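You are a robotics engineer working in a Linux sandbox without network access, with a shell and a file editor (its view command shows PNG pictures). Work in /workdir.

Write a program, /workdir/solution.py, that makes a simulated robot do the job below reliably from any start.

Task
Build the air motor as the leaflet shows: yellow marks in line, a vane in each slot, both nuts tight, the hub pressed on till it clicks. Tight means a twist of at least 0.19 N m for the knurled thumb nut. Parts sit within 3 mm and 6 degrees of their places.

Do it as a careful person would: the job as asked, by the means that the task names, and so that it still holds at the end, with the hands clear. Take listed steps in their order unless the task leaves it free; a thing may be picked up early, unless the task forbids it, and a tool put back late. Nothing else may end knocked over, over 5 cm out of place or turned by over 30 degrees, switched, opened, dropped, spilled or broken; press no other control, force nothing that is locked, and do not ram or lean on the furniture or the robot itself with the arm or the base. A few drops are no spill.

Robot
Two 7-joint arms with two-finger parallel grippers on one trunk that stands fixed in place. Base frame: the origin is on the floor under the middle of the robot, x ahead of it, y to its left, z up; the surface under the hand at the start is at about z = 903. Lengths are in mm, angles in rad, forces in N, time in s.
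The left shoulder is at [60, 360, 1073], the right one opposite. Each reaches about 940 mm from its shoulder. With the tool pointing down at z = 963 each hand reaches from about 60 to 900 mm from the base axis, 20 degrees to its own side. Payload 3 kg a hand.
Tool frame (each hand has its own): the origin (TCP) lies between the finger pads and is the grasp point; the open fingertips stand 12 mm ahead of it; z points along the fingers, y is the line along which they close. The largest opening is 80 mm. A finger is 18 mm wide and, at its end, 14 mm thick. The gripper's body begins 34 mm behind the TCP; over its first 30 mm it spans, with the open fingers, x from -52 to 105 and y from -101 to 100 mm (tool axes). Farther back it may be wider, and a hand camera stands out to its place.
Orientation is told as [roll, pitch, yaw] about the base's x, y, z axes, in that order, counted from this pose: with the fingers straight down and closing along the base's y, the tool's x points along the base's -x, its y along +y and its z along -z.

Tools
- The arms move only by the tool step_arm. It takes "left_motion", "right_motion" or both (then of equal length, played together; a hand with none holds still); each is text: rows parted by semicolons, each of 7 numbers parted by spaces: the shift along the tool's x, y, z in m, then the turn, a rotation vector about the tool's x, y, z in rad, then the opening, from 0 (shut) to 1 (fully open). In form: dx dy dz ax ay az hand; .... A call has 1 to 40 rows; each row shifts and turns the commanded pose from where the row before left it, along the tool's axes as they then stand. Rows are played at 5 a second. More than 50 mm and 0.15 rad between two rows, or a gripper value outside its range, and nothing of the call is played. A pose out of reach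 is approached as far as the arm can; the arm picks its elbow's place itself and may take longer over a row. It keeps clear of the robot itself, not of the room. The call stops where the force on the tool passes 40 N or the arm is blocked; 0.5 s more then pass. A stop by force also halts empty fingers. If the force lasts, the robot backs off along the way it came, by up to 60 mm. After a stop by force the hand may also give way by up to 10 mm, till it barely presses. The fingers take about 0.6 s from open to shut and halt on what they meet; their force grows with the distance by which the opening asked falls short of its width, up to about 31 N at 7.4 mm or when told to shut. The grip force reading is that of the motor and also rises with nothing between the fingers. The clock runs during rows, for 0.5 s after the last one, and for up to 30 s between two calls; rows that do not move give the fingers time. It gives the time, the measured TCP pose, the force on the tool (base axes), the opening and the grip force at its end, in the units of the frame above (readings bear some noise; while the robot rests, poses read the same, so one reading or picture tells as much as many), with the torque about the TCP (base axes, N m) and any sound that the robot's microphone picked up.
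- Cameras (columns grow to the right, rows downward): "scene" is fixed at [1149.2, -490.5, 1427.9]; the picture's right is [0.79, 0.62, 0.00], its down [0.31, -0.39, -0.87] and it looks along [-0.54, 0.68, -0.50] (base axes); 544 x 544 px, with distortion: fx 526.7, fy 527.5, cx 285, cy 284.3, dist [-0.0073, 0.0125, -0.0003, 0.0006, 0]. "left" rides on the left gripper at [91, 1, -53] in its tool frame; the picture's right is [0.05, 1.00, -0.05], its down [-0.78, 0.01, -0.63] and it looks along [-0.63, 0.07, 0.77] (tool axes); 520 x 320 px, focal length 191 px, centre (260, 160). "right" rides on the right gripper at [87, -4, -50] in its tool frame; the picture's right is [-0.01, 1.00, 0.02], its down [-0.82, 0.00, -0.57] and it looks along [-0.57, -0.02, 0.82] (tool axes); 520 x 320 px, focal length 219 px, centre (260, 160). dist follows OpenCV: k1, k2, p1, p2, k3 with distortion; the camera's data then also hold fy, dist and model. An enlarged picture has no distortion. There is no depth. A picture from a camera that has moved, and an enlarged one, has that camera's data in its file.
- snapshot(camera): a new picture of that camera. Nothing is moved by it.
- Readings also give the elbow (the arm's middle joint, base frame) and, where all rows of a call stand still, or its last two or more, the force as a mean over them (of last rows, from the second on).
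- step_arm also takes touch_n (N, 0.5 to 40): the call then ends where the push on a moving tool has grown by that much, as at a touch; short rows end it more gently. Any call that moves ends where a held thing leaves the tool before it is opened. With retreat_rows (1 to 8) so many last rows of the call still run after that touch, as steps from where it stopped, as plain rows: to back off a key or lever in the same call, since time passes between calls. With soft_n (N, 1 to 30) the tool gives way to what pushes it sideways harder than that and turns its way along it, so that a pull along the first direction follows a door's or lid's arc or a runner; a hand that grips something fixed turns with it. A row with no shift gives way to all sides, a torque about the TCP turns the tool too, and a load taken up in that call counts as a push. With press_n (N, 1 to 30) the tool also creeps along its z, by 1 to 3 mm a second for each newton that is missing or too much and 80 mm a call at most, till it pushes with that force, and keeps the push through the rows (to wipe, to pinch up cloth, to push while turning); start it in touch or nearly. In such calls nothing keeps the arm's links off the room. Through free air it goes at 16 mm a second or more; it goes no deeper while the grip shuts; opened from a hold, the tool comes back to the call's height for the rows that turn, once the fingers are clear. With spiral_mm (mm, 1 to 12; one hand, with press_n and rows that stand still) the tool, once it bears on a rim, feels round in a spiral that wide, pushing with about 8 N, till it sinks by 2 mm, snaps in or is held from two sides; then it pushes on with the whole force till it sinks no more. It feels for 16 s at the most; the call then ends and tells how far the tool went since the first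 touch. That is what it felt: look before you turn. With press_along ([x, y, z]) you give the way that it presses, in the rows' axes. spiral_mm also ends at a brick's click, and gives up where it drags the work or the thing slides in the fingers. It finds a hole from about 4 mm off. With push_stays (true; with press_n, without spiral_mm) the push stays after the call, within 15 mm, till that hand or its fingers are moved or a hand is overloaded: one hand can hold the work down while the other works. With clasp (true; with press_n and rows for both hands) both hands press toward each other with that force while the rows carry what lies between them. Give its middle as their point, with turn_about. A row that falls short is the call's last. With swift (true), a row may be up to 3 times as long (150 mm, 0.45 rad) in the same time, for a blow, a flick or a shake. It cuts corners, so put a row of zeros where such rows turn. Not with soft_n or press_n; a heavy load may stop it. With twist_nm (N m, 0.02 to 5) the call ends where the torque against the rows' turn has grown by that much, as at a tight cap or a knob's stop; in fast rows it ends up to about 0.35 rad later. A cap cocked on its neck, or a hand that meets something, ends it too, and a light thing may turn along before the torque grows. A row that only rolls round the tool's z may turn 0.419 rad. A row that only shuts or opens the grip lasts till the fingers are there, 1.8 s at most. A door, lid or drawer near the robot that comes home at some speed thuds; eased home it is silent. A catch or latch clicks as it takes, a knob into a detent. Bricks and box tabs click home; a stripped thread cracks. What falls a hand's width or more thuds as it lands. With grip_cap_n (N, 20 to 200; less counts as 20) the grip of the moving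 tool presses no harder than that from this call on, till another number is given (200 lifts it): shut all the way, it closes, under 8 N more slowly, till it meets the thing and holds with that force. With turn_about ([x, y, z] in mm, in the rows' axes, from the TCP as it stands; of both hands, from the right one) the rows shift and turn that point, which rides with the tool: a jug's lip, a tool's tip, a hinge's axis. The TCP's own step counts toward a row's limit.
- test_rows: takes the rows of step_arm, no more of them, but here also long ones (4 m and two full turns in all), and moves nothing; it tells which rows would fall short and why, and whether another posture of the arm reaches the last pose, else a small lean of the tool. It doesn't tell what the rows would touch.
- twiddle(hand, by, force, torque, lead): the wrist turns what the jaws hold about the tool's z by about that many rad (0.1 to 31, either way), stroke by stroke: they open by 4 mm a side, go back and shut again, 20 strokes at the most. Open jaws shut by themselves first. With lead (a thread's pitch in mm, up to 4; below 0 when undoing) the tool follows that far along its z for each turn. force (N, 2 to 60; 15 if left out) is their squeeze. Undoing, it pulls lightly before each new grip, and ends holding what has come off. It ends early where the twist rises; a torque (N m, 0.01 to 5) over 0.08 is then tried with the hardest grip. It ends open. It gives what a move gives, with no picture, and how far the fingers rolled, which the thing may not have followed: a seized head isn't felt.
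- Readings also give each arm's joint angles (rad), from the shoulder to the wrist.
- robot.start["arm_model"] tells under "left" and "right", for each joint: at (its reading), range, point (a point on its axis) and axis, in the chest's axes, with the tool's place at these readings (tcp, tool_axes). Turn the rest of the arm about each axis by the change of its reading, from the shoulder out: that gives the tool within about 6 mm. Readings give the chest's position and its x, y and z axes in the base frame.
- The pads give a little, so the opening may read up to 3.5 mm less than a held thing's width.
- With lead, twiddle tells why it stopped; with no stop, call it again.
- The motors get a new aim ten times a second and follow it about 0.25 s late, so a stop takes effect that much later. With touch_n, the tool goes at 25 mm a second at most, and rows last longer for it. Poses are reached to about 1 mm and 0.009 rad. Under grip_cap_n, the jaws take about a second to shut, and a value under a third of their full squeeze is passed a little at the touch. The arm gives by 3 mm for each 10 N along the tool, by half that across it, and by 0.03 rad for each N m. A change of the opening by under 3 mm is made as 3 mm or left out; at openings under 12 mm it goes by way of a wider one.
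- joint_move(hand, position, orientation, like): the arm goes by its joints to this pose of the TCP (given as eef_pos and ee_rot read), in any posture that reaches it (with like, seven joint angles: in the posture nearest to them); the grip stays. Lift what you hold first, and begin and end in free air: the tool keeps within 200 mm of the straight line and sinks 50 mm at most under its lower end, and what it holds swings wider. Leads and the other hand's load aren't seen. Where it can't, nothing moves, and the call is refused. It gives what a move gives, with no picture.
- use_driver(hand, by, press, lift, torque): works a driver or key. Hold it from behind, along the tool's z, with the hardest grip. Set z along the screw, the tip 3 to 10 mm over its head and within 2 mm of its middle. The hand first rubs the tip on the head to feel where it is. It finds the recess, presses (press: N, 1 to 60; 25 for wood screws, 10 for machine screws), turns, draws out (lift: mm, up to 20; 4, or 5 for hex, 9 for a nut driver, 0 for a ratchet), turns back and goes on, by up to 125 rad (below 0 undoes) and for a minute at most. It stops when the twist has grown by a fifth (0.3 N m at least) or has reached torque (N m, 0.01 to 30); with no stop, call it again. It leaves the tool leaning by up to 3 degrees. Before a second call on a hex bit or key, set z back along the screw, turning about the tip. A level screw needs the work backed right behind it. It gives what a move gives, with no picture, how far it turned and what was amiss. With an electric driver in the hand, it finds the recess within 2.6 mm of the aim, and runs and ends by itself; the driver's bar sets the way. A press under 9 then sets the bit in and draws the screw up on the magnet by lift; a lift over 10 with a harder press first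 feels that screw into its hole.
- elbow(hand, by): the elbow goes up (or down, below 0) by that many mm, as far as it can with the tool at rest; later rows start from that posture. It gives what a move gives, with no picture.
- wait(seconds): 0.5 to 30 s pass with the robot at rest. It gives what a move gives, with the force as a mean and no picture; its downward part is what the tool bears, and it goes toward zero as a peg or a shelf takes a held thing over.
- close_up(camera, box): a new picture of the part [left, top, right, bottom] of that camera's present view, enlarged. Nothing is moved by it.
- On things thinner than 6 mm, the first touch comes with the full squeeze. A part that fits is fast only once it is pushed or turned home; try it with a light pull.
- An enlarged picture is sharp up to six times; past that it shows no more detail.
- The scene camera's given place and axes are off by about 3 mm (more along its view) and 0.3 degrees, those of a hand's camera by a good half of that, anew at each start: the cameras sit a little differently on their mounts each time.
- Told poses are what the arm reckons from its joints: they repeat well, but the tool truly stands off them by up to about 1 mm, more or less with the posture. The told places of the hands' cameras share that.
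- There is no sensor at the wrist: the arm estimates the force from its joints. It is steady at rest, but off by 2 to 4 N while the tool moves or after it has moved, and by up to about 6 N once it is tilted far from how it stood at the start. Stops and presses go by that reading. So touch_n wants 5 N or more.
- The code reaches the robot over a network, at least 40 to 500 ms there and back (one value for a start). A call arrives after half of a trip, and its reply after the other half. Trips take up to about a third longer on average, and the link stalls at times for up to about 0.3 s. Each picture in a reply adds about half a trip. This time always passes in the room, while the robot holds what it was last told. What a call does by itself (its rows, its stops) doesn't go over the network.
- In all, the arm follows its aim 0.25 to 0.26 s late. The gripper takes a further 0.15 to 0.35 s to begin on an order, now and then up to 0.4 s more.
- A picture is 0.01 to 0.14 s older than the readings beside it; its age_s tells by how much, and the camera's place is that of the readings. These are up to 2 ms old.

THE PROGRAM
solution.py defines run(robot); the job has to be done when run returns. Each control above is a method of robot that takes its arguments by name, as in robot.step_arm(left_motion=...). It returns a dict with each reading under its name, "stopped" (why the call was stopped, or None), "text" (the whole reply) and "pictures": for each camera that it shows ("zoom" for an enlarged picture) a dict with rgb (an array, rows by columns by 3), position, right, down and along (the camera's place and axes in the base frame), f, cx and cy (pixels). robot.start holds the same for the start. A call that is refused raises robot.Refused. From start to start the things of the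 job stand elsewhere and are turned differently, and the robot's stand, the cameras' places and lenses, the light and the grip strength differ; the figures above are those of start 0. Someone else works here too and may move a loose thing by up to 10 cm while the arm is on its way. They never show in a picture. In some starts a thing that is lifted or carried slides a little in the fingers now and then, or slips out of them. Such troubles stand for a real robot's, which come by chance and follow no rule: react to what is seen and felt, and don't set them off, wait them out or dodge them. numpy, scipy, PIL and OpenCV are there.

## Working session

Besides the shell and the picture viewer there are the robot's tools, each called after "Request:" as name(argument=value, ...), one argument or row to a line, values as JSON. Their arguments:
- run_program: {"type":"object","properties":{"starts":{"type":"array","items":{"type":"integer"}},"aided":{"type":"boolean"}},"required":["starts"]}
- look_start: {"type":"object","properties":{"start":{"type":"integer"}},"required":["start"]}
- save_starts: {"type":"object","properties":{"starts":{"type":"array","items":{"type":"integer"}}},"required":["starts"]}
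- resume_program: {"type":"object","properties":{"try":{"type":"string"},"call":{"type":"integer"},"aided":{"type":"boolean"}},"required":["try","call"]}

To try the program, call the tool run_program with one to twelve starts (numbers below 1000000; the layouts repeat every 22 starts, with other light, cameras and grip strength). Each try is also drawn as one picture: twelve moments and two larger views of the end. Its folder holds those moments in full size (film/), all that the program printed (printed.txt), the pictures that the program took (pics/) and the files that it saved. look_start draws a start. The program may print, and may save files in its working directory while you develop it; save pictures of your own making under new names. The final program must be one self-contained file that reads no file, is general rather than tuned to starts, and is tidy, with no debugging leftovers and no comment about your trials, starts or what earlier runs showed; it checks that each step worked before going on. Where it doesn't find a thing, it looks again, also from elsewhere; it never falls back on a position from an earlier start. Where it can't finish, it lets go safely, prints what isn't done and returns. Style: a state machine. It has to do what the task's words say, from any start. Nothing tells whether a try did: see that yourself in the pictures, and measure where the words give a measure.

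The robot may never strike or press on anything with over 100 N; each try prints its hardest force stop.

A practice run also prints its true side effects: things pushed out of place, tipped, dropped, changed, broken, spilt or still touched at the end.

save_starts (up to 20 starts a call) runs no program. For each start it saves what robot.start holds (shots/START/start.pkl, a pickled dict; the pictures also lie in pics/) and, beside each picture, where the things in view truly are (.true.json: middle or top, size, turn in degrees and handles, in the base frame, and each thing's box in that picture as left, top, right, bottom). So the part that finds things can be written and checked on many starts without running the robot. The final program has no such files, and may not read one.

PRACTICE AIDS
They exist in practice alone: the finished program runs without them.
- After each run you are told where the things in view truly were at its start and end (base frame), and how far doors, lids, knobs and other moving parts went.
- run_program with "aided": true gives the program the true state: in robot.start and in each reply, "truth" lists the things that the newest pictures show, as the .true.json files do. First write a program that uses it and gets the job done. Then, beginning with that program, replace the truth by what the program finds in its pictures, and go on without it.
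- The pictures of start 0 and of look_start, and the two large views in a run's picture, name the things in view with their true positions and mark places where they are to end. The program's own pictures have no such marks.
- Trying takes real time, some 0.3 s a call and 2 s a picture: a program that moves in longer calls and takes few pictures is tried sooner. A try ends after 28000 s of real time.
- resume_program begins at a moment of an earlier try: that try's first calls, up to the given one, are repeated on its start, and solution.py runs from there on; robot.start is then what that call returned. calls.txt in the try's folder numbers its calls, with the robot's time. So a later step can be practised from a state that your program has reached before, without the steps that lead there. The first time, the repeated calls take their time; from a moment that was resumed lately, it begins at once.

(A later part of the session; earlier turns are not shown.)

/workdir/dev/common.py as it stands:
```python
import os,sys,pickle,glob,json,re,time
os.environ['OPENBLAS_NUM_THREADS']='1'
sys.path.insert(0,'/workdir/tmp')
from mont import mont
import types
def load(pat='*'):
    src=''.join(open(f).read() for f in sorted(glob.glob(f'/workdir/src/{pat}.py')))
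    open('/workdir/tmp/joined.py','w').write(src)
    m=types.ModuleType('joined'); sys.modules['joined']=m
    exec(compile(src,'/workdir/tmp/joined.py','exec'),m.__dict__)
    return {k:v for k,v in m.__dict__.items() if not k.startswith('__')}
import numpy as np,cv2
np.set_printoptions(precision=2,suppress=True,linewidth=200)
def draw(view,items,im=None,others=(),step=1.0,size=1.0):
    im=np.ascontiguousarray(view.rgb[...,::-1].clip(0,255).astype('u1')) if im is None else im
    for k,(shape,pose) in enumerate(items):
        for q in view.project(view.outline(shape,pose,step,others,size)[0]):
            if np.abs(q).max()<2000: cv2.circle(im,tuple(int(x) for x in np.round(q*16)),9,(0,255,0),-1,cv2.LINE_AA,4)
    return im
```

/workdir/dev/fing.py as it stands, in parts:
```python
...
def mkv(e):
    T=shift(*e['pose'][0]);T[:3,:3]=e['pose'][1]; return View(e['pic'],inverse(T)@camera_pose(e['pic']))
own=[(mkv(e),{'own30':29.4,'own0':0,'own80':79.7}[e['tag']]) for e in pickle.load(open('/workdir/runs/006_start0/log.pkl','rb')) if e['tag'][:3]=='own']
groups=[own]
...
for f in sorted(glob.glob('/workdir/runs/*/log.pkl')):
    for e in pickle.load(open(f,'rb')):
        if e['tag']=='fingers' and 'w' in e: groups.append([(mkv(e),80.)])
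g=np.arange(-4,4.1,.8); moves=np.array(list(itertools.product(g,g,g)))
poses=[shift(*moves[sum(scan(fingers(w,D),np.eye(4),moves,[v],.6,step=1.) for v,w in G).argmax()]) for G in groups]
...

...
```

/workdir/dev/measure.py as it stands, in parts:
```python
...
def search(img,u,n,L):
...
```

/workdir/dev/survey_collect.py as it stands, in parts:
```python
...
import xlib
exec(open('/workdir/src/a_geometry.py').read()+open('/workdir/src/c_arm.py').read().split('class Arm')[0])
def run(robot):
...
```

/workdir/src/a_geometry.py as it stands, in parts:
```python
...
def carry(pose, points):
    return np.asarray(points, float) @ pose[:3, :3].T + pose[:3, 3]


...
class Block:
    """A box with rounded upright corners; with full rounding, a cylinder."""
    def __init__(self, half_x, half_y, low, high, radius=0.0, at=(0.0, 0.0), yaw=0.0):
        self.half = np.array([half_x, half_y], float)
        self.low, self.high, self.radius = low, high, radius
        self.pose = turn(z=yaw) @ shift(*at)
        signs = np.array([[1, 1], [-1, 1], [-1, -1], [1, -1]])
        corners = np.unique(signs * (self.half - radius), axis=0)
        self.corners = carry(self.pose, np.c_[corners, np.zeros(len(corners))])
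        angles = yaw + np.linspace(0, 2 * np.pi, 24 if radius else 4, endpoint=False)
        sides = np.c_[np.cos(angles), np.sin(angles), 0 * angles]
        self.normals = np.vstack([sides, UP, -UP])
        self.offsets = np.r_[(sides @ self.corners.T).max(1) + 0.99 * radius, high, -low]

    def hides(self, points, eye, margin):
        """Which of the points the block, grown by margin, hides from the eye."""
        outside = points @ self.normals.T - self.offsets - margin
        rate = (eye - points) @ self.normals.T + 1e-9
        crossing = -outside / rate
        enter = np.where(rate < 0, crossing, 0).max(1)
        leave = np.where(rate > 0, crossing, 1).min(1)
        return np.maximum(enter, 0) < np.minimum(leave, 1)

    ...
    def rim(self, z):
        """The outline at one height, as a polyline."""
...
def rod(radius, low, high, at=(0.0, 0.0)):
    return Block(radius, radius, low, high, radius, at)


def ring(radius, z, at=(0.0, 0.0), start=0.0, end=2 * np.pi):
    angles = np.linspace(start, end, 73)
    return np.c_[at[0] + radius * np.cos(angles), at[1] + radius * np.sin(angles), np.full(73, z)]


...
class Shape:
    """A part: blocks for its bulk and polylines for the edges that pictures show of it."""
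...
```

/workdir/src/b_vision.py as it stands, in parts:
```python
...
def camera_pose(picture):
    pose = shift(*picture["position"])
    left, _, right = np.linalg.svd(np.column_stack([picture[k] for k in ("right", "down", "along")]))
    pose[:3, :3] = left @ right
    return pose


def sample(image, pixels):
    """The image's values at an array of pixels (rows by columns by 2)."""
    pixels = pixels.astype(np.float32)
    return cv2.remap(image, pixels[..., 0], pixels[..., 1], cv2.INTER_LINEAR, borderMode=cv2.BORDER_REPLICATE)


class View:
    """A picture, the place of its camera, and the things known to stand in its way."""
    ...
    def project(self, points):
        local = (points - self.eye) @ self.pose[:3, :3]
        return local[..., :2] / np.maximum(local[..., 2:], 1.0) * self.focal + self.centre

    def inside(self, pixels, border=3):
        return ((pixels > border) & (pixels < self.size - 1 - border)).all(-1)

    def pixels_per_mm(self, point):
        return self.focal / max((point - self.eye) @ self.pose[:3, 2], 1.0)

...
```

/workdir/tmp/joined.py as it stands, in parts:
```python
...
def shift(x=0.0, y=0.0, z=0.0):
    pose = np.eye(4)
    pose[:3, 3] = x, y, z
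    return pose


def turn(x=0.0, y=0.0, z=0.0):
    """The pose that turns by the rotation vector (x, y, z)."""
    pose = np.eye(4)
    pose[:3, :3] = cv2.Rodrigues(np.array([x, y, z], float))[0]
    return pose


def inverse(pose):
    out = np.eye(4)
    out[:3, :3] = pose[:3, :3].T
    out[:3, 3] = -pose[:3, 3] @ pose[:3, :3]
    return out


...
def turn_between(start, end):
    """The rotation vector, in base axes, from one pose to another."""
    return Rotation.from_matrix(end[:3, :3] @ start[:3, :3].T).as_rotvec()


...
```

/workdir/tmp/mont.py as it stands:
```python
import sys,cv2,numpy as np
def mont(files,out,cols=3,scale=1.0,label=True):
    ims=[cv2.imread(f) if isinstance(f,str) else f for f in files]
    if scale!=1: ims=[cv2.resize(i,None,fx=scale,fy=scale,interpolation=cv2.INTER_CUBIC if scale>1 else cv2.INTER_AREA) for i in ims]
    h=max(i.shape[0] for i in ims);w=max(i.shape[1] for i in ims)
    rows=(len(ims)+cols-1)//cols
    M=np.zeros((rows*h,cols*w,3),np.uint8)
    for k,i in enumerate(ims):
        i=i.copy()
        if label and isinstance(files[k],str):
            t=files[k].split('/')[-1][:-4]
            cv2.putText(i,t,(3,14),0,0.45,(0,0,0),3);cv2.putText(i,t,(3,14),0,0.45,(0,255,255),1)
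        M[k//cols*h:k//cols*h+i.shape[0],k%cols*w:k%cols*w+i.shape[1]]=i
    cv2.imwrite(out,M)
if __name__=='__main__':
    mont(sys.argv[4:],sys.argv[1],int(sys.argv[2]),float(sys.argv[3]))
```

Request:
run_program(
  starts=[11],
  aided=true,
)

```text
start 11: the program ran to its end; ended at 24 s after 24 calls; force stops 0; side effects: none; picture: runs/009_start11/film.png
truly, at the start (base frame, mm): ball bearing middle [591.0, 196.0, 924.0], turned -86.0 degrees; ball bearing middle [586.0, 265.0, 924.0], turned 100.0 degrees; slotted rotor middle [559.0, 114.0, 952.0], turned 139.0 degrees; red motor cylinder middle [670.0, 303.0, 933.0], turned 10.0 degrees; rotor vane middle [577.0, 157.0, 932.0], turned 94.0 degrees; rotor vane middle [609.0, 81.0, 932.0], turned 84.0 degrees; rotor vane middle [593.0, 29.0, 932.0], turned 80.0 degrees; rotor vane middle [612.0, -19.0, 932.0], turned 105.0 degrees; motor end plate middle [747.0, -114.0, 927.0], turned -86.0 degrees; knurled thumb nut middle [553.0, -139.0, 912.0], turned 101.0 degrees; knurled thumb nut middle [688.0, -148.0, 921.0], turned -79.0 degrees; orange drive hub middle [608.0, -200.0, 924.0], turned 2.0 degrees; vice jaw middle [576.0, -375.0, 970.0], slid to 0.0 (shut 0.0, open 80.0); vice screw bar middle [501.0, -380.0, 947.0], turned to 0.0 degrees (shut 0.0, open 200.0); motor leaflet middle [629.0, 609.0, 1034.0], turned -86.0 degrees; air motor base middle [709.0, 76.0, 962.0], turned -86.0 degrees
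truly, at the end (base frame, mm): ball bearing middle [591.0, 196.0, 924.0], turned -86.0 degrees; ball bearing middle [586.0, 265.0, 924.0], turned 100.0 degrees; slotted rotor middle [559.0, 114.0, 952.0], turned 139.0 degrees; red motor cylinder middle [670.0, 303.0, 933.0], turned 10.0 degrees; rotor vane middle [577.0, 157.0, 932.0], turned 94.0 degrees; rotor vane middle [609.0, 81.0, 932.0], turned 84.0 degrees; rotor vane middle [593.0, 29.0, 932.0], turned 80.0 degrees; rotor vane middle [612.0, -19.0, 932.0], turned 105.0 degrees; motor end plate middle [747.0, -114.0, 927.0], turned -86.0 degrees; knurled thumb nut middle [553.0, -139.0, 912.0], turned 101.0 degrees; knurled thumb nut middle [688.0, -148.0, 921.0], turned -79.0 degrees; orange drive hub middle [608.0, -200.0, 924.0], turned 2.0 degrees; vice jaw middle [576.0, -375.0, 970.0], slid to 0.0 (shut 0.0, open 80.0); vice screw bar middle [501.0, -380.0, 947.0], turned to 0.0 degrees (shut 0.0, open 200.0); motor leaflet middle [629.0, 609.0, 1034.0], turned -86.0 degrees; air motor base middle [709.0, 76.0, 962.0], turned -86.0 degrees
truly, parts that move: vice jaw slides from 0 (shut) to 80 (open) mm: 0 at the start, 0 to 0 on the way, 0 at the end; vice screw bar turns from 0 (shut) to 200 (open) degrees: 0 at the start, 0 to 0 on the way, 0 at the end
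```

```bash
cd /workdir/dev; python3 - <<'E'
s=open('fing.py').read()
s=s.replace("groups=[own]\n","""groups=[own]
cal=pickle.load(open('/workdir/runs/009_start11/log.pkl','rb')); print([e['w'] for e in cal])
groups+=[[(mkv(e),e['w']) for e in cal if e['hand']==h] for h in('left','right')]
groups+=[[(mkv(cal[i]),80)] for i in (0,4)]
""")
s+="""
for gi in (1,2,3,4):
    C=groups[gi][0][0].pose; F=inverse(C)@inverse(poses[gi])@C; print('fix',F[:3,3],turn_between(np.eye(4),F)*1000)
for gi,f in ((1,[-1.75,.37,.35,-.26e-3,-.29e-3,.15e-3]),(2,[.42,-1.53,-.96,-1.16e-3,.12e-3,-1.28e-3])):
    C=groups[gi][0][0].pose; print('expected',inverse(C@shift(*f[:3])@turn(*f[3:])@inverse(C))[:3,3],poses[gi][:3,3])
"""
open('fing.py','w').write(s)
E
python3 fing.py
```

```text
[80.0, 39.9, 0.0, 80.0, 80.0, 39.9, 0.0, 80.0]
{'hx': 8.211435567347415, 'pad': 8.07656519963077, 'top': -6.542543538892915, 'st': 6.757494618953955, 'tx': 6.7, 'tz': 9.7953946030239, 'out': 12.91126815209957}
[[ 5.22  0.28 -2.06  1.27 -1.98 -4.94]
 [ 3.12  2.09  0.81  0.1  -4.88 -1.45]
 [ 0.54 -0.14  1.39  0.85 -2.53 -1.89]
 [ 3.08  2.11  0.82  0.82 -1.33 -0.54]
 [ 0.52 -0.1   1.37  1.54 -0.12 -0.44]
 [-0.87 -1.15  2.58  0.66  0.65  0.95]
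 [ 1.8   1.35 -2.34 -0.04 -1.19  0.53]
 [ 5.03  2.68 -1.19 -0.89 -1.71 -0.22]
 [ 4.58  0.82 -1.29 -1.58 -0.51  2.33]
 [ 0.43 -0.67  0.56  4.76 -0.79 -2.52]
 [ 4.69  0.61 -1.93 -0.86 -0.68  0.65]
 [ 3.59  1.77  1.13 -2.62 -1.72  1.4 ]
 [ 4.11  0.74 -0.08 -1.52 -0.19  0.91]]
[ 2.76  0.8  -0.02  0.19 -1.31 -0.4 ] [1.97 1.11 1.52 1.78 1.32 1.86]
fix [-1.96  3.53  0.67] [ 4.86 -0.69  1.34]
fix [ 0.23  1.45 -0.97] [ 2.45 -0.2   2.16]
fix [-2.09  3.2   0.8 ] [1.32 0.42 0.9 ]
fix [ 0.03  1.2  -0.87] [0.02 1.06 1.21]
expected [ 0.51  1.78 -0.1 ] [3.12 2.09 0.81]
expected [-1.77 -0.38  0.08] [ 0.54 -0.14  1.39]
```

```bash
cd /workdir/dev; sed -i "s/^g=np.arange(-4,4.1,.8)/groups=[[(v,w) for v,w in G if w>1] for G in groups]\ng=np.arange(-4,4.1,.8)/; s/^D=dict.*/D=dict(hx=8.5,pad=9.5,top=-6.5,st=8.2,tx=6.7,tz=10.5,out=14.5)/" fing.py; python3 fing.py
```

```text
[80.0, 39.9, 0.0, 80.0, 80.0, 39.9, 0.0, 80.0]
{'hx': 8.663183813664968, 'pad': 9.427292527658206, 'top': -5.51799520340005, 'st': 8.291620279100838, 'tx': 6.7, 'tz': 11.322515142436012, 'out': 14.351770555240448}
[[ 2.75  0.49 -1.69  3.21 -2.74 -1.58]
 [ 0.6   1.94  1.22  0.59 -2.74 -0.83]
 [-2.09 -0.11  1.87  1.61  0.03 -1.1 ]
 [ 0.57  1.95  1.23  1.06 -0.9  -0.18]
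 [-2.09 -0.1   1.85  1.59 -0.03 -0.58]
 [ 0.18  1.21  0.49 -1.52 -1.74  0.36]
 [-0.85  1.25 -1.85 -0.08 -0.81  0.49]
 [ 2.54  2.73 -0.71 -0.66 -1.72  0.18]
 [ 2.17  0.88 -0.95 -1.45 -0.58  2.06]
 [ 1.61  1.89 -1.46  1.08 -0.67 -0.31]
 [ 2.11  0.66 -1.46 -0.85 -0.97  0.27]
 [ 1.13  1.95  1.54 -2.59 -1.94  1.86]
 [ 1.71  0.9   0.38 -1.37 -0.25  0.65]]
[ 0.79  1.2   0.04  0.05 -1.16  0.1 ] [1.57 0.83 1.38 1.57 0.9  1.01]
fix [-1.88  1.4  -0.89] [2.73 0.06 1.04]
fix [ 0.28 -0.73 -2.69] [-0.15  0.75  1.8 ]
fix [-1.98  1.21 -0.82] [0.9  0.81 0.71]
fix [ 0.22 -0.74 -2.69] [-0.08  1.01  1.35]
expected [ 0.51  1.78 -0.1 ] [0.6  1.94 1.22]
expected [-1.77 -0.38  0.08] [-2.09 -0.11  1.87]
```

```bash
cd /workdir; mv src/b_vision.py src/c_vision.py; mv src/c_arm.py src/e_arm.py; cat > src/b_parts.py <<'E'


# ---------------------------------------------------------------- the gripper

FINGERTIP = 12.0
HAND_BODY = [
    Block(20, 96, -42, -34, 8),
    Block(24, 102, -62, -39, 8),
    Block(30, 104, -106, -58, 10),
    Block(13, 19, -80, -42, at=(-40, 0)),
    Block(11, 14, -90, -50, at=(95, 0)),
    Block(48, 14, -104, -64, at=(70, 0)),
    rod(62, -250, -106),
    rod(92, -150, -110),
]


def finger_blocks(opening):
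    sections = [(8.8, 0, 14.4, -5.5, 9.5), (6.8, 0, 14.4, 9.5, FINGERTIP), (9.3, 8.3, 19.0, -11, -5.5),
                (9.8, 11, 22.5, -17, -11), (10.6, 11, 26.4, -34, -17)]
    return [Block(half, (outer - inner) / 2, low, high, at=(0, side * (opening + inner + outer) / 2))
            for side in (-1, 1) for half, inner, outer, low, high in sections]


def fingertip_edges(opening):
    """The edges of the fingertips as the hand's own camera sees them."""
    edges = [[(8.66, 9.43, -4.5), (8.66, 9.43, 7)], [(8.66, 14.35, -4.5), (8.66, 14.35, 7)],
             [(8.66, 2, -5.52), (8.66, 14, -5.52)], [(-8.66, 1.5, -5.52), (-8.66, 7.7, -5.52)],
             [(-8, 8.29, -5.52), (8, 8.29, -5.52)], [(6.7, 1.5, 11.32), (6.7, 13.5, 11.32)]]
    cores = [Block(1, 1, -1, 0, at=(0, side * (opening / 2 + 5))) for side in (-1, 1)]
    return Shape(cores, [(np.array(edge) + [0, opening / 2, 0]) * [1, side, 1] for edge in edges for side in (-1, 1)])


# ---------------------------------------------------------------- the kit, at its nominal size

BOARD_CENTRE, BOARD_HALF, BOARD_THICKNESS = np.array([0.0, -30.0]), np.array([280.0, 120.0]), 12.0
STUD_X, STUD_TOP = 40.0, 99.0
DECK, CYLINDER_TOP, PLATE_TOP, POCKET_DEPTH = 32.0, 71.7, 84.7, 8.0
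ROTOR_FOOT, ROTOR_FACE, ROTOR_LENGTH = 24.2, 46.8, 79.0
VANE_RADIUS = 13.4


def kit_shapes(size):
    """Every shape stands on its own z = 0; the yellow marks face its -y."""
    studs = [(side * STUD_X, 0) for side in (-1, 1)]
    quarters = np.arange(4) * np.pi / 2

    def slab(low, high):
        return Block(52, 28, low, high, 7.4)

    foot, deck = Block(84.4, 51.4, 0, 16), slab(16, DECK)
    stripe = [[(x, -28, DECK), (x, -28, 16), (x, -48, 16)] for x in (-4.1, 4.1)]
    base = ([foot, deck, *(rod(3, DECK, STUD_TOP, at) for at in studs)],
            [foot.rim(0), foot.rim(16), deck.rim(16), deck.rim(DECK), ring(15.3, DECK), *stripe])

    bearing = [rod(13.9, 0, 7.9)], [ring(13.8, 0), *(ring(r, 7.9) for r in (13.8, 11.74, 8.03, 6.85))]

    slots = [line for side in (-1, 1) for line in (
        [(8, side * 3.05, ROTOR_FACE), (19.5, side * 3.05, ROTOR_FACE)],
        [(8, side * 2.25, 7.8), (19.5, side * 2.25, 7.8)],
        [(19.9, side * 2.25, 7.8), (19.9, side * 2.25, ROTOR_FACE - 1)])]
    rotor = ([rod(19.96, 7.8, ROTOR_FACE), rod(6, 0, ROTOR_LENGTH)],
             [ring(4.8, 0), ring(6, 1.2), ring(4.8, ROTOR_LENGTH), ring(6, ROTOR_LENGTH - 1.2),
              *(ring(19.96, z, start=a + 0.17, end=a + 1.4) for a in quarters for z in (7.8, ROTOR_FACE)),
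              *(carry(turn(z=a), line) for a in quarters for line in slots)])

    body = slab(0, 39.7)
    cylinder = [body], [body.rim(0), body.rim(39.7), ring(22.5, 39.7, (0, 2.3)), *(ring(4.47, 39.7, at) for at in studs),
                        *([(x, -28, 0), (x, -28, 39.7), (x, -23.5, 39.7)] for x in (-4.1, 4.1))]

    blade = Block(6.1, 1.92, 0, 38.6)
    vane = [blade], [blade.rim(0), blade.rim(38.6)]

    lid = slab(0, 13)
    plate = [lid], [lid.rim(0), lid.rim(13), ring(15.3, 13), ring(7, 0), *(ring(3.3, z, at) for at in studs for z in (0, 13))]

    nut = ([rod(11.6, 5.2, 15.7), rod(6.9, 0, 5.2)],
           [ring(11.6, 15.7), ring(11.6, 5.2), ring(6.9, 0), ring(3.3, 0), ring(3.3, 15.7)])

    dogs = [Block(2.66, 3, 23.55, 29.75, at=(7.32, 0), yaw=k * 2 * np.pi / 3) for k in range(3)]
    hub = ([rod(10.95, 0, 23.55), *dogs],
           [ring(10.95, 0), ring(10.95, 23.55), ring(7.3, 0), *(dog.rim(29.75) for dog in dogs)])

    drawn = dict(base=base, bearing=bearing, rotor=rotor, cylinder=cylinder, vane=vane, plate=plate, nut=nut, hub=hub)
    return {name: Shape([block.scaled(size) for block in blocks], [np.array(line) * size for line in lines])
            for name, (blocks, lines) in drawn.items()}
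E
python3 - <<'E'
s=open('src/a_geometry.py').read()
s=s.replace("self.low, self.high, self.radius = low, high, radius\n","self.low, self.high, self.radius, self.at, self.yaw = low, high, radius, np.array(at), yaw\n")
s=s.replace('''    def hides(self, points, eye, margin):
        """Which''','''    def scaled(self, size):
        return Block(*self.half * size, self.low * size, self.high * size, self.radius * size, self.at * size, self.yaw)

    def hides(self, points, eye, margin):
        """Which''')
open('src/a_geometry.py','w').write(s)
E
cat >> dev/common.py <<'E'
NAMES={'ball bearing':'bearing','slotted rotor':'rotor','red motor cylinder':'cylinder','rotor vane':'vane','motor end plate':'plate','knurled thumb nut':'nut','orange drive hub':'hub','air motor base':'base'}
def truth_of(n):
    n%=22
    th={(t['name'],tuple(t['centre'])):t for c in ['scene','right','left'] for t in json.load(open(f'/workdir/shots/{n}/pics/000_{c}.true.json'))['things']}
    b=sorted([np.array(k[1]) for k in th if 'bearing' in k[0]],key=lambda p:p[1])
    cy=[t for t in th.values() if 'cylinder' in t['name']][0]
    u=(b[1]-b[0])/np.linalg.norm(b[1]-b[0]); s=cy['size'][0]/104; v=np.array([u[1],-u[0],0])
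    base=b[0]+s*(-129.5*u+110*v-np.array([0,0,11]))
    return dict(base=base,yaw=np.arctan2(-u[1],-u[0]),s=s,things=[dict(t,kind=NAMES[t['name']]) for t in th.values() if t['name'] in NAMES and t['name']!='air motor base'])
E
cat > dev/colours.py <<'E'
from common import *
globals().update(load('[abc]_*'))
rows={}
def add(n,p):
    T=truth_of(n); v=View(p,camera_pose(p)); B=shift(*T['base'])@turn(z=T['yaw'])
    g=np.array(list(itertools.product(np.linspace(-260,260,27),np.linspace(-135,75,12),[0])))*T['s']; u=v.project(carry(B,g)); u=u[v.inside(u)]
    if len(u)<20: return
    w=np.median(sample(v.rgb,u[None])[0],0)
    rows.setdefault('board raw',[]).append([np.log(w[0]/w[1]),np.log(w[1]/w[2]),np.log(w[1]/100)])
    items=[(t['kind'],np.array(t['centre'])+(np.array([np.cos(np.radians(t['yaw'])),np.sin(np.radians(t['yaw'])),0])*28 if t['kind'] in('cylinder','plate') else [0,6,0] if t['kind'] in('nut','rotor') else 0)) for t in T['things']]
    items+=[('table',carry(B,[x,110,-12])) for x in(-150,100,220)]+[('black',carry(B,[40,-40,16]))]+[('mark',carry(B,[0,-38,15]))]
    for k,c in items:
        u=v.project(c[None])
        if v.inside(u)[0] and v.pixels_per_mm(c)>.8:
            c=(sample(v.rgb,u[None])[0,0]+4)/(w+4); rows.setdefault(k,[]).append([np.log(c[0]/c[1]),np.log(c[1]/c[2]),np.log(c.max())])
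for f in sorted(glob.glob('/workdir/runs/*/log.pkl')):
    n=int(re.search(r'start(\d+)',f).group(1))
    for e in pickle.load(open(f,'rb')):
        if e['hand']!='scene' and e['tag'][:3] not in('own','cal','fin','han'): add(n,e['pic'])
for k,r in rows.items(): print(k.ljust(10),len(r),*[np.percentile(np.array(r)[:,i],[3,15,50,85,97]) for i in range(3)])
E
cd dev; python3 colours.py
```

```text
board raw  95 [-0.08 -0.05  0.02  0.14  0.35] [-0.05 -0.03  0.02  0.08  0.18] [-0.81 -0.55 -0.25 -0.05  0.05]
rotor      16 [-0.14 -0.04  0.02  0.04  0.09] [-0.02 -0.    0.05  0.08  0.11] [-0.22  0.07  0.35  0.52  0.85]
table      48 [0.04 0.1  0.22 0.27 0.29] [0.15 0.22 0.4  0.5  0.69] [0.13 0.24 0.48 0.61 0.72]
cylinder   18 [-0.24  0.27  0.92  1.21  1.56] [-0.35 -0.3  -0.05  0.12  0.16] [-1.14 -0.35  0.27  0.44  0.67]
hub        10 [0.4  0.58 0.67 0.77 0.79] [0.31 0.41 0.57 0.78 0.91] [0.29 0.44 0.64 0.85 0.87]
vane       49 [0.39 0.42 0.53 0.57 0.63] [0.19 0.21 0.4  0.61 0.65] [-0.25 -0.07  0.25  0.42  0.47]
plate      28 [-0.    0.05  0.07  0.08  0.09] [-0.01  0.01  0.03  0.05  0.07] [0.11 0.24 0.32 0.41 0.47]
black      22 [-0.03 -0.01  0.01  0.02  0.04] [-0.08 -0.06 -0.04 -0.02 -0.01] [-0.54 -0.49 -0.37 -0.29 -0.21]
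mark       26 [0.17 0.21 0.25 0.29 0.3 ] [0.65 0.81 1.   1.65 1.88] [0.15 0.55 0.66 0.81 0.87]
bearing    24 [0.1  0.14 0.17 0.21 0.22] [0.19 0.22 0.25 0.29 0.31] [-0.01  0.08  0.22  0.31  0.38]
nut        32 [0.04 0.08 0.13 0.18 0.2 ] [0.16 0.27 0.32 0.5  0.6 ] [-0.06  0.1   0.43  0.76  1.05]
```

```bash
cd /workdir && ls -la . src dev tmp runs && cat src/a_geometry.py
```

```text
.:
total 44
drwxr-xr-x  9 agent agent 4096 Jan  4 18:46 .
drwxr-xr-x 22 root  root  4096 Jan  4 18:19 ..
drwxr-xr-x  3 agent agent 4096 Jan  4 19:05 dev
drwxr-xr-x  2 agent agent 4096 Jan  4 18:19 pics
drwxr-xr-x 11 agent agent 4096 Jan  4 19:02 runs
drwxr-xr-x 32 agent agent 4096 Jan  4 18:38 shots
-rw-r--r--  1 agent agent  386 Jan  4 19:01 solution.py
drwxr-xr-x  2 agent agent 4096 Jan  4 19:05 src
drwxr-xr-x  3 agent agent 4096 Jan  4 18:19 start0
drwxr-xr-x  2 agent agent 4096 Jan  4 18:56 tmp

dev:
total 40
drwxr-xr-x 3 agent agent 4096 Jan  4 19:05 .
drwxr-xr-x 9 agent agent 4096 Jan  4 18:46 ..
drwxr-xr-x 2 agent agent 4096 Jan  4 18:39 __pycache__
-rw-r--r-- 1 agent agent 1431 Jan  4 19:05 colours.py
-rw-r--r-- 1 agent agent 1845 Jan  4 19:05 common.py
-rw-r--r-- 1 agent agent 3402 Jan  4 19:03 fing.py
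-rw-r--r-- 1 agent agent 6904 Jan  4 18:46 measure.py
-rw-r--r-- 1 agent agent 1717 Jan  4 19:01 survey_collect.py
-rw-r--r-- 1 agent agent 3023 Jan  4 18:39 xlib.py

runs:
total 44
drwxr-xr-x 11 agent agent 4096 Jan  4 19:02 .
drwxr-xr-x  9 agent agent 4096 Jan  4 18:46 ..
drwxr-xr-x  4 agent agent 4096 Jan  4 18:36 003_start11
drwxr-xr-x  4 agent agent 4096 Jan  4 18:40 005_start0
drwxr-xr-x  4 agent agent 4096 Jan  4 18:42 006_start0
drwxr-xr-x  4 agent agent 4096 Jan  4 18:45 007_start11
drwxr-xr-x  4 agent agent 4096 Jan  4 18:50 008_start13
drwxr-xr-x  4 agent agent 4096 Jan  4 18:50 008_start14
drwxr-xr-x  4 agent agent 4096 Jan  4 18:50 008_start16
drwxr-xr-x  4 agent agent 4096 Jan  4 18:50 008_start5
drwxr-xr-x  4 agent agent 4096 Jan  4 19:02 009_start11

src:
total 40
drwxr-xr-x 2 agent agent 4096 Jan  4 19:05 .
drwxr-xr-x 9 agent agent 4096 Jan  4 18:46 ..
-rw-r--r-- 1 agent agent 7186 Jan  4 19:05 a_geometry.py
-rw-r--r-- 1 agent agent 4186 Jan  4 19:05 b_parts.py
-rw-r--r-- 1 agent agent 8708 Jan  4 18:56 c_vision.py
-rw-r--r-- 1 agent agent 3247 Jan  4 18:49 e_arm.py

tmp:
total 8964
drwxr-xr-x 2 agent agent    4096 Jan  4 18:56 .
drwxr-xr-x 9 agent agent    4096 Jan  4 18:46 ..
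-rw-r--r-- 1 agent agent 1088494 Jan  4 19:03 a.png
-rw-r--r-- 1 agent agent 2555555 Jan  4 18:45 b.png
-rw-r--r-- 1 agent agent   20080 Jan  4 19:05 joined.py
-rw-r--r-- 1 agent agent 2789608 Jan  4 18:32 m0.png
-rw-r--r-- 1 agent agent 2696877 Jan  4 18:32 m1.png
-rw-r--r-- 1 agent agent     849 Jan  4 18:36 mont.py
-rw-r--r-- 1 agent agent     670 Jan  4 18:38 tab.py
-rw-r--r-- 1 agent agent     616 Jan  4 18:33 tab2.py
import itertools
from dataclasses import dataclass, field, replace

import cv2
import numpy as np
from scipy.spatial.transform import Rotation

# ---------------------------------------------------------------- poses

UP = np.array([0.0, 0.0, 1.0])


def shift(x=0.0, y=0.0, z=0.0):
    pose = np.eye(4)
    pose[:3, 3] = x, y, z
    return pose


def turn(x=0.0, y=0.0, z=0.0):
    """The pose that turns by the rotation vector (x, y, z)."""
    pose = np.eye(4)
    pose[:3, :3] = cv2.Rodrigues(np.array([x, y, z], float))[0]
    return pose


def inverse(pose):
    out = np.eye(4)
    out[:3, :3] = pose[:3, :3].T
    out[:3, 3] = -pose[:3, 3] @ pose[:3, :3]
    return out


def carry(pose, points):
    return np.asarray(points, float) @ pose[:3, :3].T + pose[:3, 3]


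def placed(pose, point):
    """The same orientation at another place."""
    out = pose.copy()
    out[:3, 3] = point
    return out


def turned(pose, vector, about=None):
    """The pose turned by a rotation vector in base axes, about a point or its own origin."""
    about = pose[:3, 3] if about is None else np.asarray(about, float)
    return shift(*about) @ turn(*vector) @ shift(*-about) @ pose


def turn_between(start, end):
    """The rotation vector, in base axes, from one pose to another."""
    return Rotation.from_matrix(end[:3, :3] @ start[:3, :3].T).as_rotvec()


def length(vector):
    return float(np.linalg.norm(vector))


def unit(vectors):
    return vectors / (np.linalg.norm(vectors, axis=-1, keepdims=True) + 1e-12)


def tilt_of(pose):
    return float(np.arccos(np.clip(pose[2, 2], -1, 1)))


def yaw_of(vector):
    return float(np.arctan2(vector[1], vector[0]))


def wrapped(angle, period=2 * np.pi):
    return (angle + period / 2) % period - period / 2


DOWN = turn(y=np.pi)

# ---------------------------------------------------------------- shapes


class Block:
    """A box with rounded upright corners; with full rounding, a cylinder."""

    def __init__(self, half_x, half_y, low, high, radius=0.0, at=(0.0, 0.0), yaw=0.0):
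        self.half = np.array([half_x, half_y], float)
        self.low, self.high, self.radius, self.at, self.yaw = low, high, radius, np.array(at), yaw
        self.pose = turn(z=yaw) @ shift(*at)
        signs = np.array([[1, 1], [-1, 1], [-1, -1], [1, -1]])
        corners = np.unique(signs * (self.half - radius), axis=0)
        self.corners = carry(self.pose, np.c_[corners, np.zeros(len(corners))])
        angles = yaw + np.linspace(0, 2 * np.pi, 24 if radius else 4, endpoint=False)
        sides = np.c_[np.cos(angles), np.sin(angles), 0 * angles]
        self.normals = np.vstack([sides, UP, -UP])
        self.offsets = np.r_[(sides @ self.corners.T).max(1) + 0.99 * radius, high, -low]

    def scaled(self, size):
        return Block(*self.half * size, self.low * size, self.high * size, self.radius * size, self.at * size, self.yaw)

    def hides(self, points, eye, margin):
        """Which of the points the block, grown by margin, hides from the eye."""
        outside = points @ self.normals.T - self.offsets - margin
        rate = (eye - points) @ self.normals.T + 1e-9
        crossing = -outside / rate
        enter = np.where(rate < 0, crossing, 0).max(1)
        leave = np.where(rate > 0, crossing, 1).min(1)
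        return np.maximum(enter, 0) < np.minimum(leave, 1)

    def distance(self, points):
        local = carry(inverse(self.pose), points)
        over = np.abs(local[..., :2]) - self.half + self.radius
        side = np.linalg.norm(np.maximum(over, 0), axis=-1) + np.minimum(over.max(-1), 0) - self.radius
        end = np.maximum(self.low - local[..., 2], local[..., 2] - self.high)
        return np.hypot(np.maximum(side, 0), np.maximum(end, 0)) + np.minimum(np.maximum(side, end), 0)

    def rim(self, z):
        """The outline at one height, as a polyline."""
        inner, points = self.half - self.radius, []
        for k, sign in enumerate(([1, 1], [-1, 1], [-1, -1], [1, -1])):
            angles = (k + np.linspace(0, 1, 13)) * np.pi / 2
            points.append(sign * inner + self.radius * np.c_[np.cos(angles), np.sin(angles)])
        points = np.vstack(points + [points[0][:1]])
        return carry(self.pose, np.c_[points, np.full(len(points), z)])

    def flanks(self, eye, step):
        """Points on the upright edges and outlines that the eye sees."""
        feet = self.corners
        if self.radius:
            away = (eye - feet) * [1, 1, 0]
            cos = np.minimum(self.radius / (np.linalg.norm(away, axis=1, keepdims=True) + 1e-9), 1)
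            ahead = unit(away)
            across = ahead[:, [1, 0, 2]] * [-1, 1, 0] * np.sqrt(1 - cos ** 2)
            feet = np.vstack([feet + self.radius * (ahead * cos + side * across) for side in (-1, 1)])
        count = max(1, int((self.high - self.low) / step + 0.37))
        heights = self.low + (np.arange(count) + 0.5) / count * (self.high - self.low)
        return (feet[:, None] + heights[:, None] * UP).reshape(-1, 3)


def rod(radius, low, high, at=(0.0, 0.0)):
    return Block(radius, radius, low, high, radius, at)


def ring(radius, z, at=(0.0, 0.0), start=0.0, end=2 * np.pi):
    angles = np.linspace(start, end, 73)
    return np.c_[at[0] + radius * np.cos(angles), at[1] + radius * np.sin(angles), np.full(73, z)]


def along(line, step):
    """Evenly spread points of a polyline, and its direction at each."""
    line = np.asarray(line, float)
    run = np.r_[0, np.cumsum(np.linalg.norm(np.diff(line, axis=0), axis=1))]
    count = max(1, int(run[-1] / step + 0.37))
    marks = (np.arange(count) + 0.5) / count * run[-1]
    before, after = (np.column_stack([np.interp(marks + d, run, c) for c in line.T]) for d in (-0.05, 0.05))
    return (before + after) / 2, unit(after - before)


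class Shape:
    """A part: blocks for its bulk and polylines for the edges that pictures show of it."""

    def __init__(self, blocks, lines):
        self.blocks, self.lines = blocks, lines
        self.height = max(block.high for block in blocks)
        self.middle = np.array([0, 0, self.height / 2])
        self.skin = np.vstack([
            along(block.rim(z), 3.0)[0]
            for block in blocks
            for z in np.linspace(block.low, block.high, int((block.high - block.low) / 5) + 2)])
        self.reach = float(np.linalg.norm(self.skin - self.middle, axis=1).max())
        self.sampled = {}

    def hides(self, points, eye, margin):
        return np.any([block.hides(points, eye, margin) for block in self.blocks], axis=0)

    def all_edges(self, eye, step):
        if step not in self.sampled:
            self.sampled[step] = [np.vstack(a) for a in zip(*(along(line, step) for line in self.lines))]
        points, ways = self.sampled[step]
        flanks = np.vstack([block.flanks(eye, step) for block in self.blocks])
        return np.vstack([points, flanks]), np.vstack([ways, np.tile(UP, (len(flanks), 1))])

    def edges(self, eye, step):
        """Points and directions of the edges in sight of an eye, all in the shape's frame."""
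        points, ways = self.all_edges(eye, step)
        seen = ~self.hides(points, eye, -0.1)
        return points[seen], ways[seen]
```

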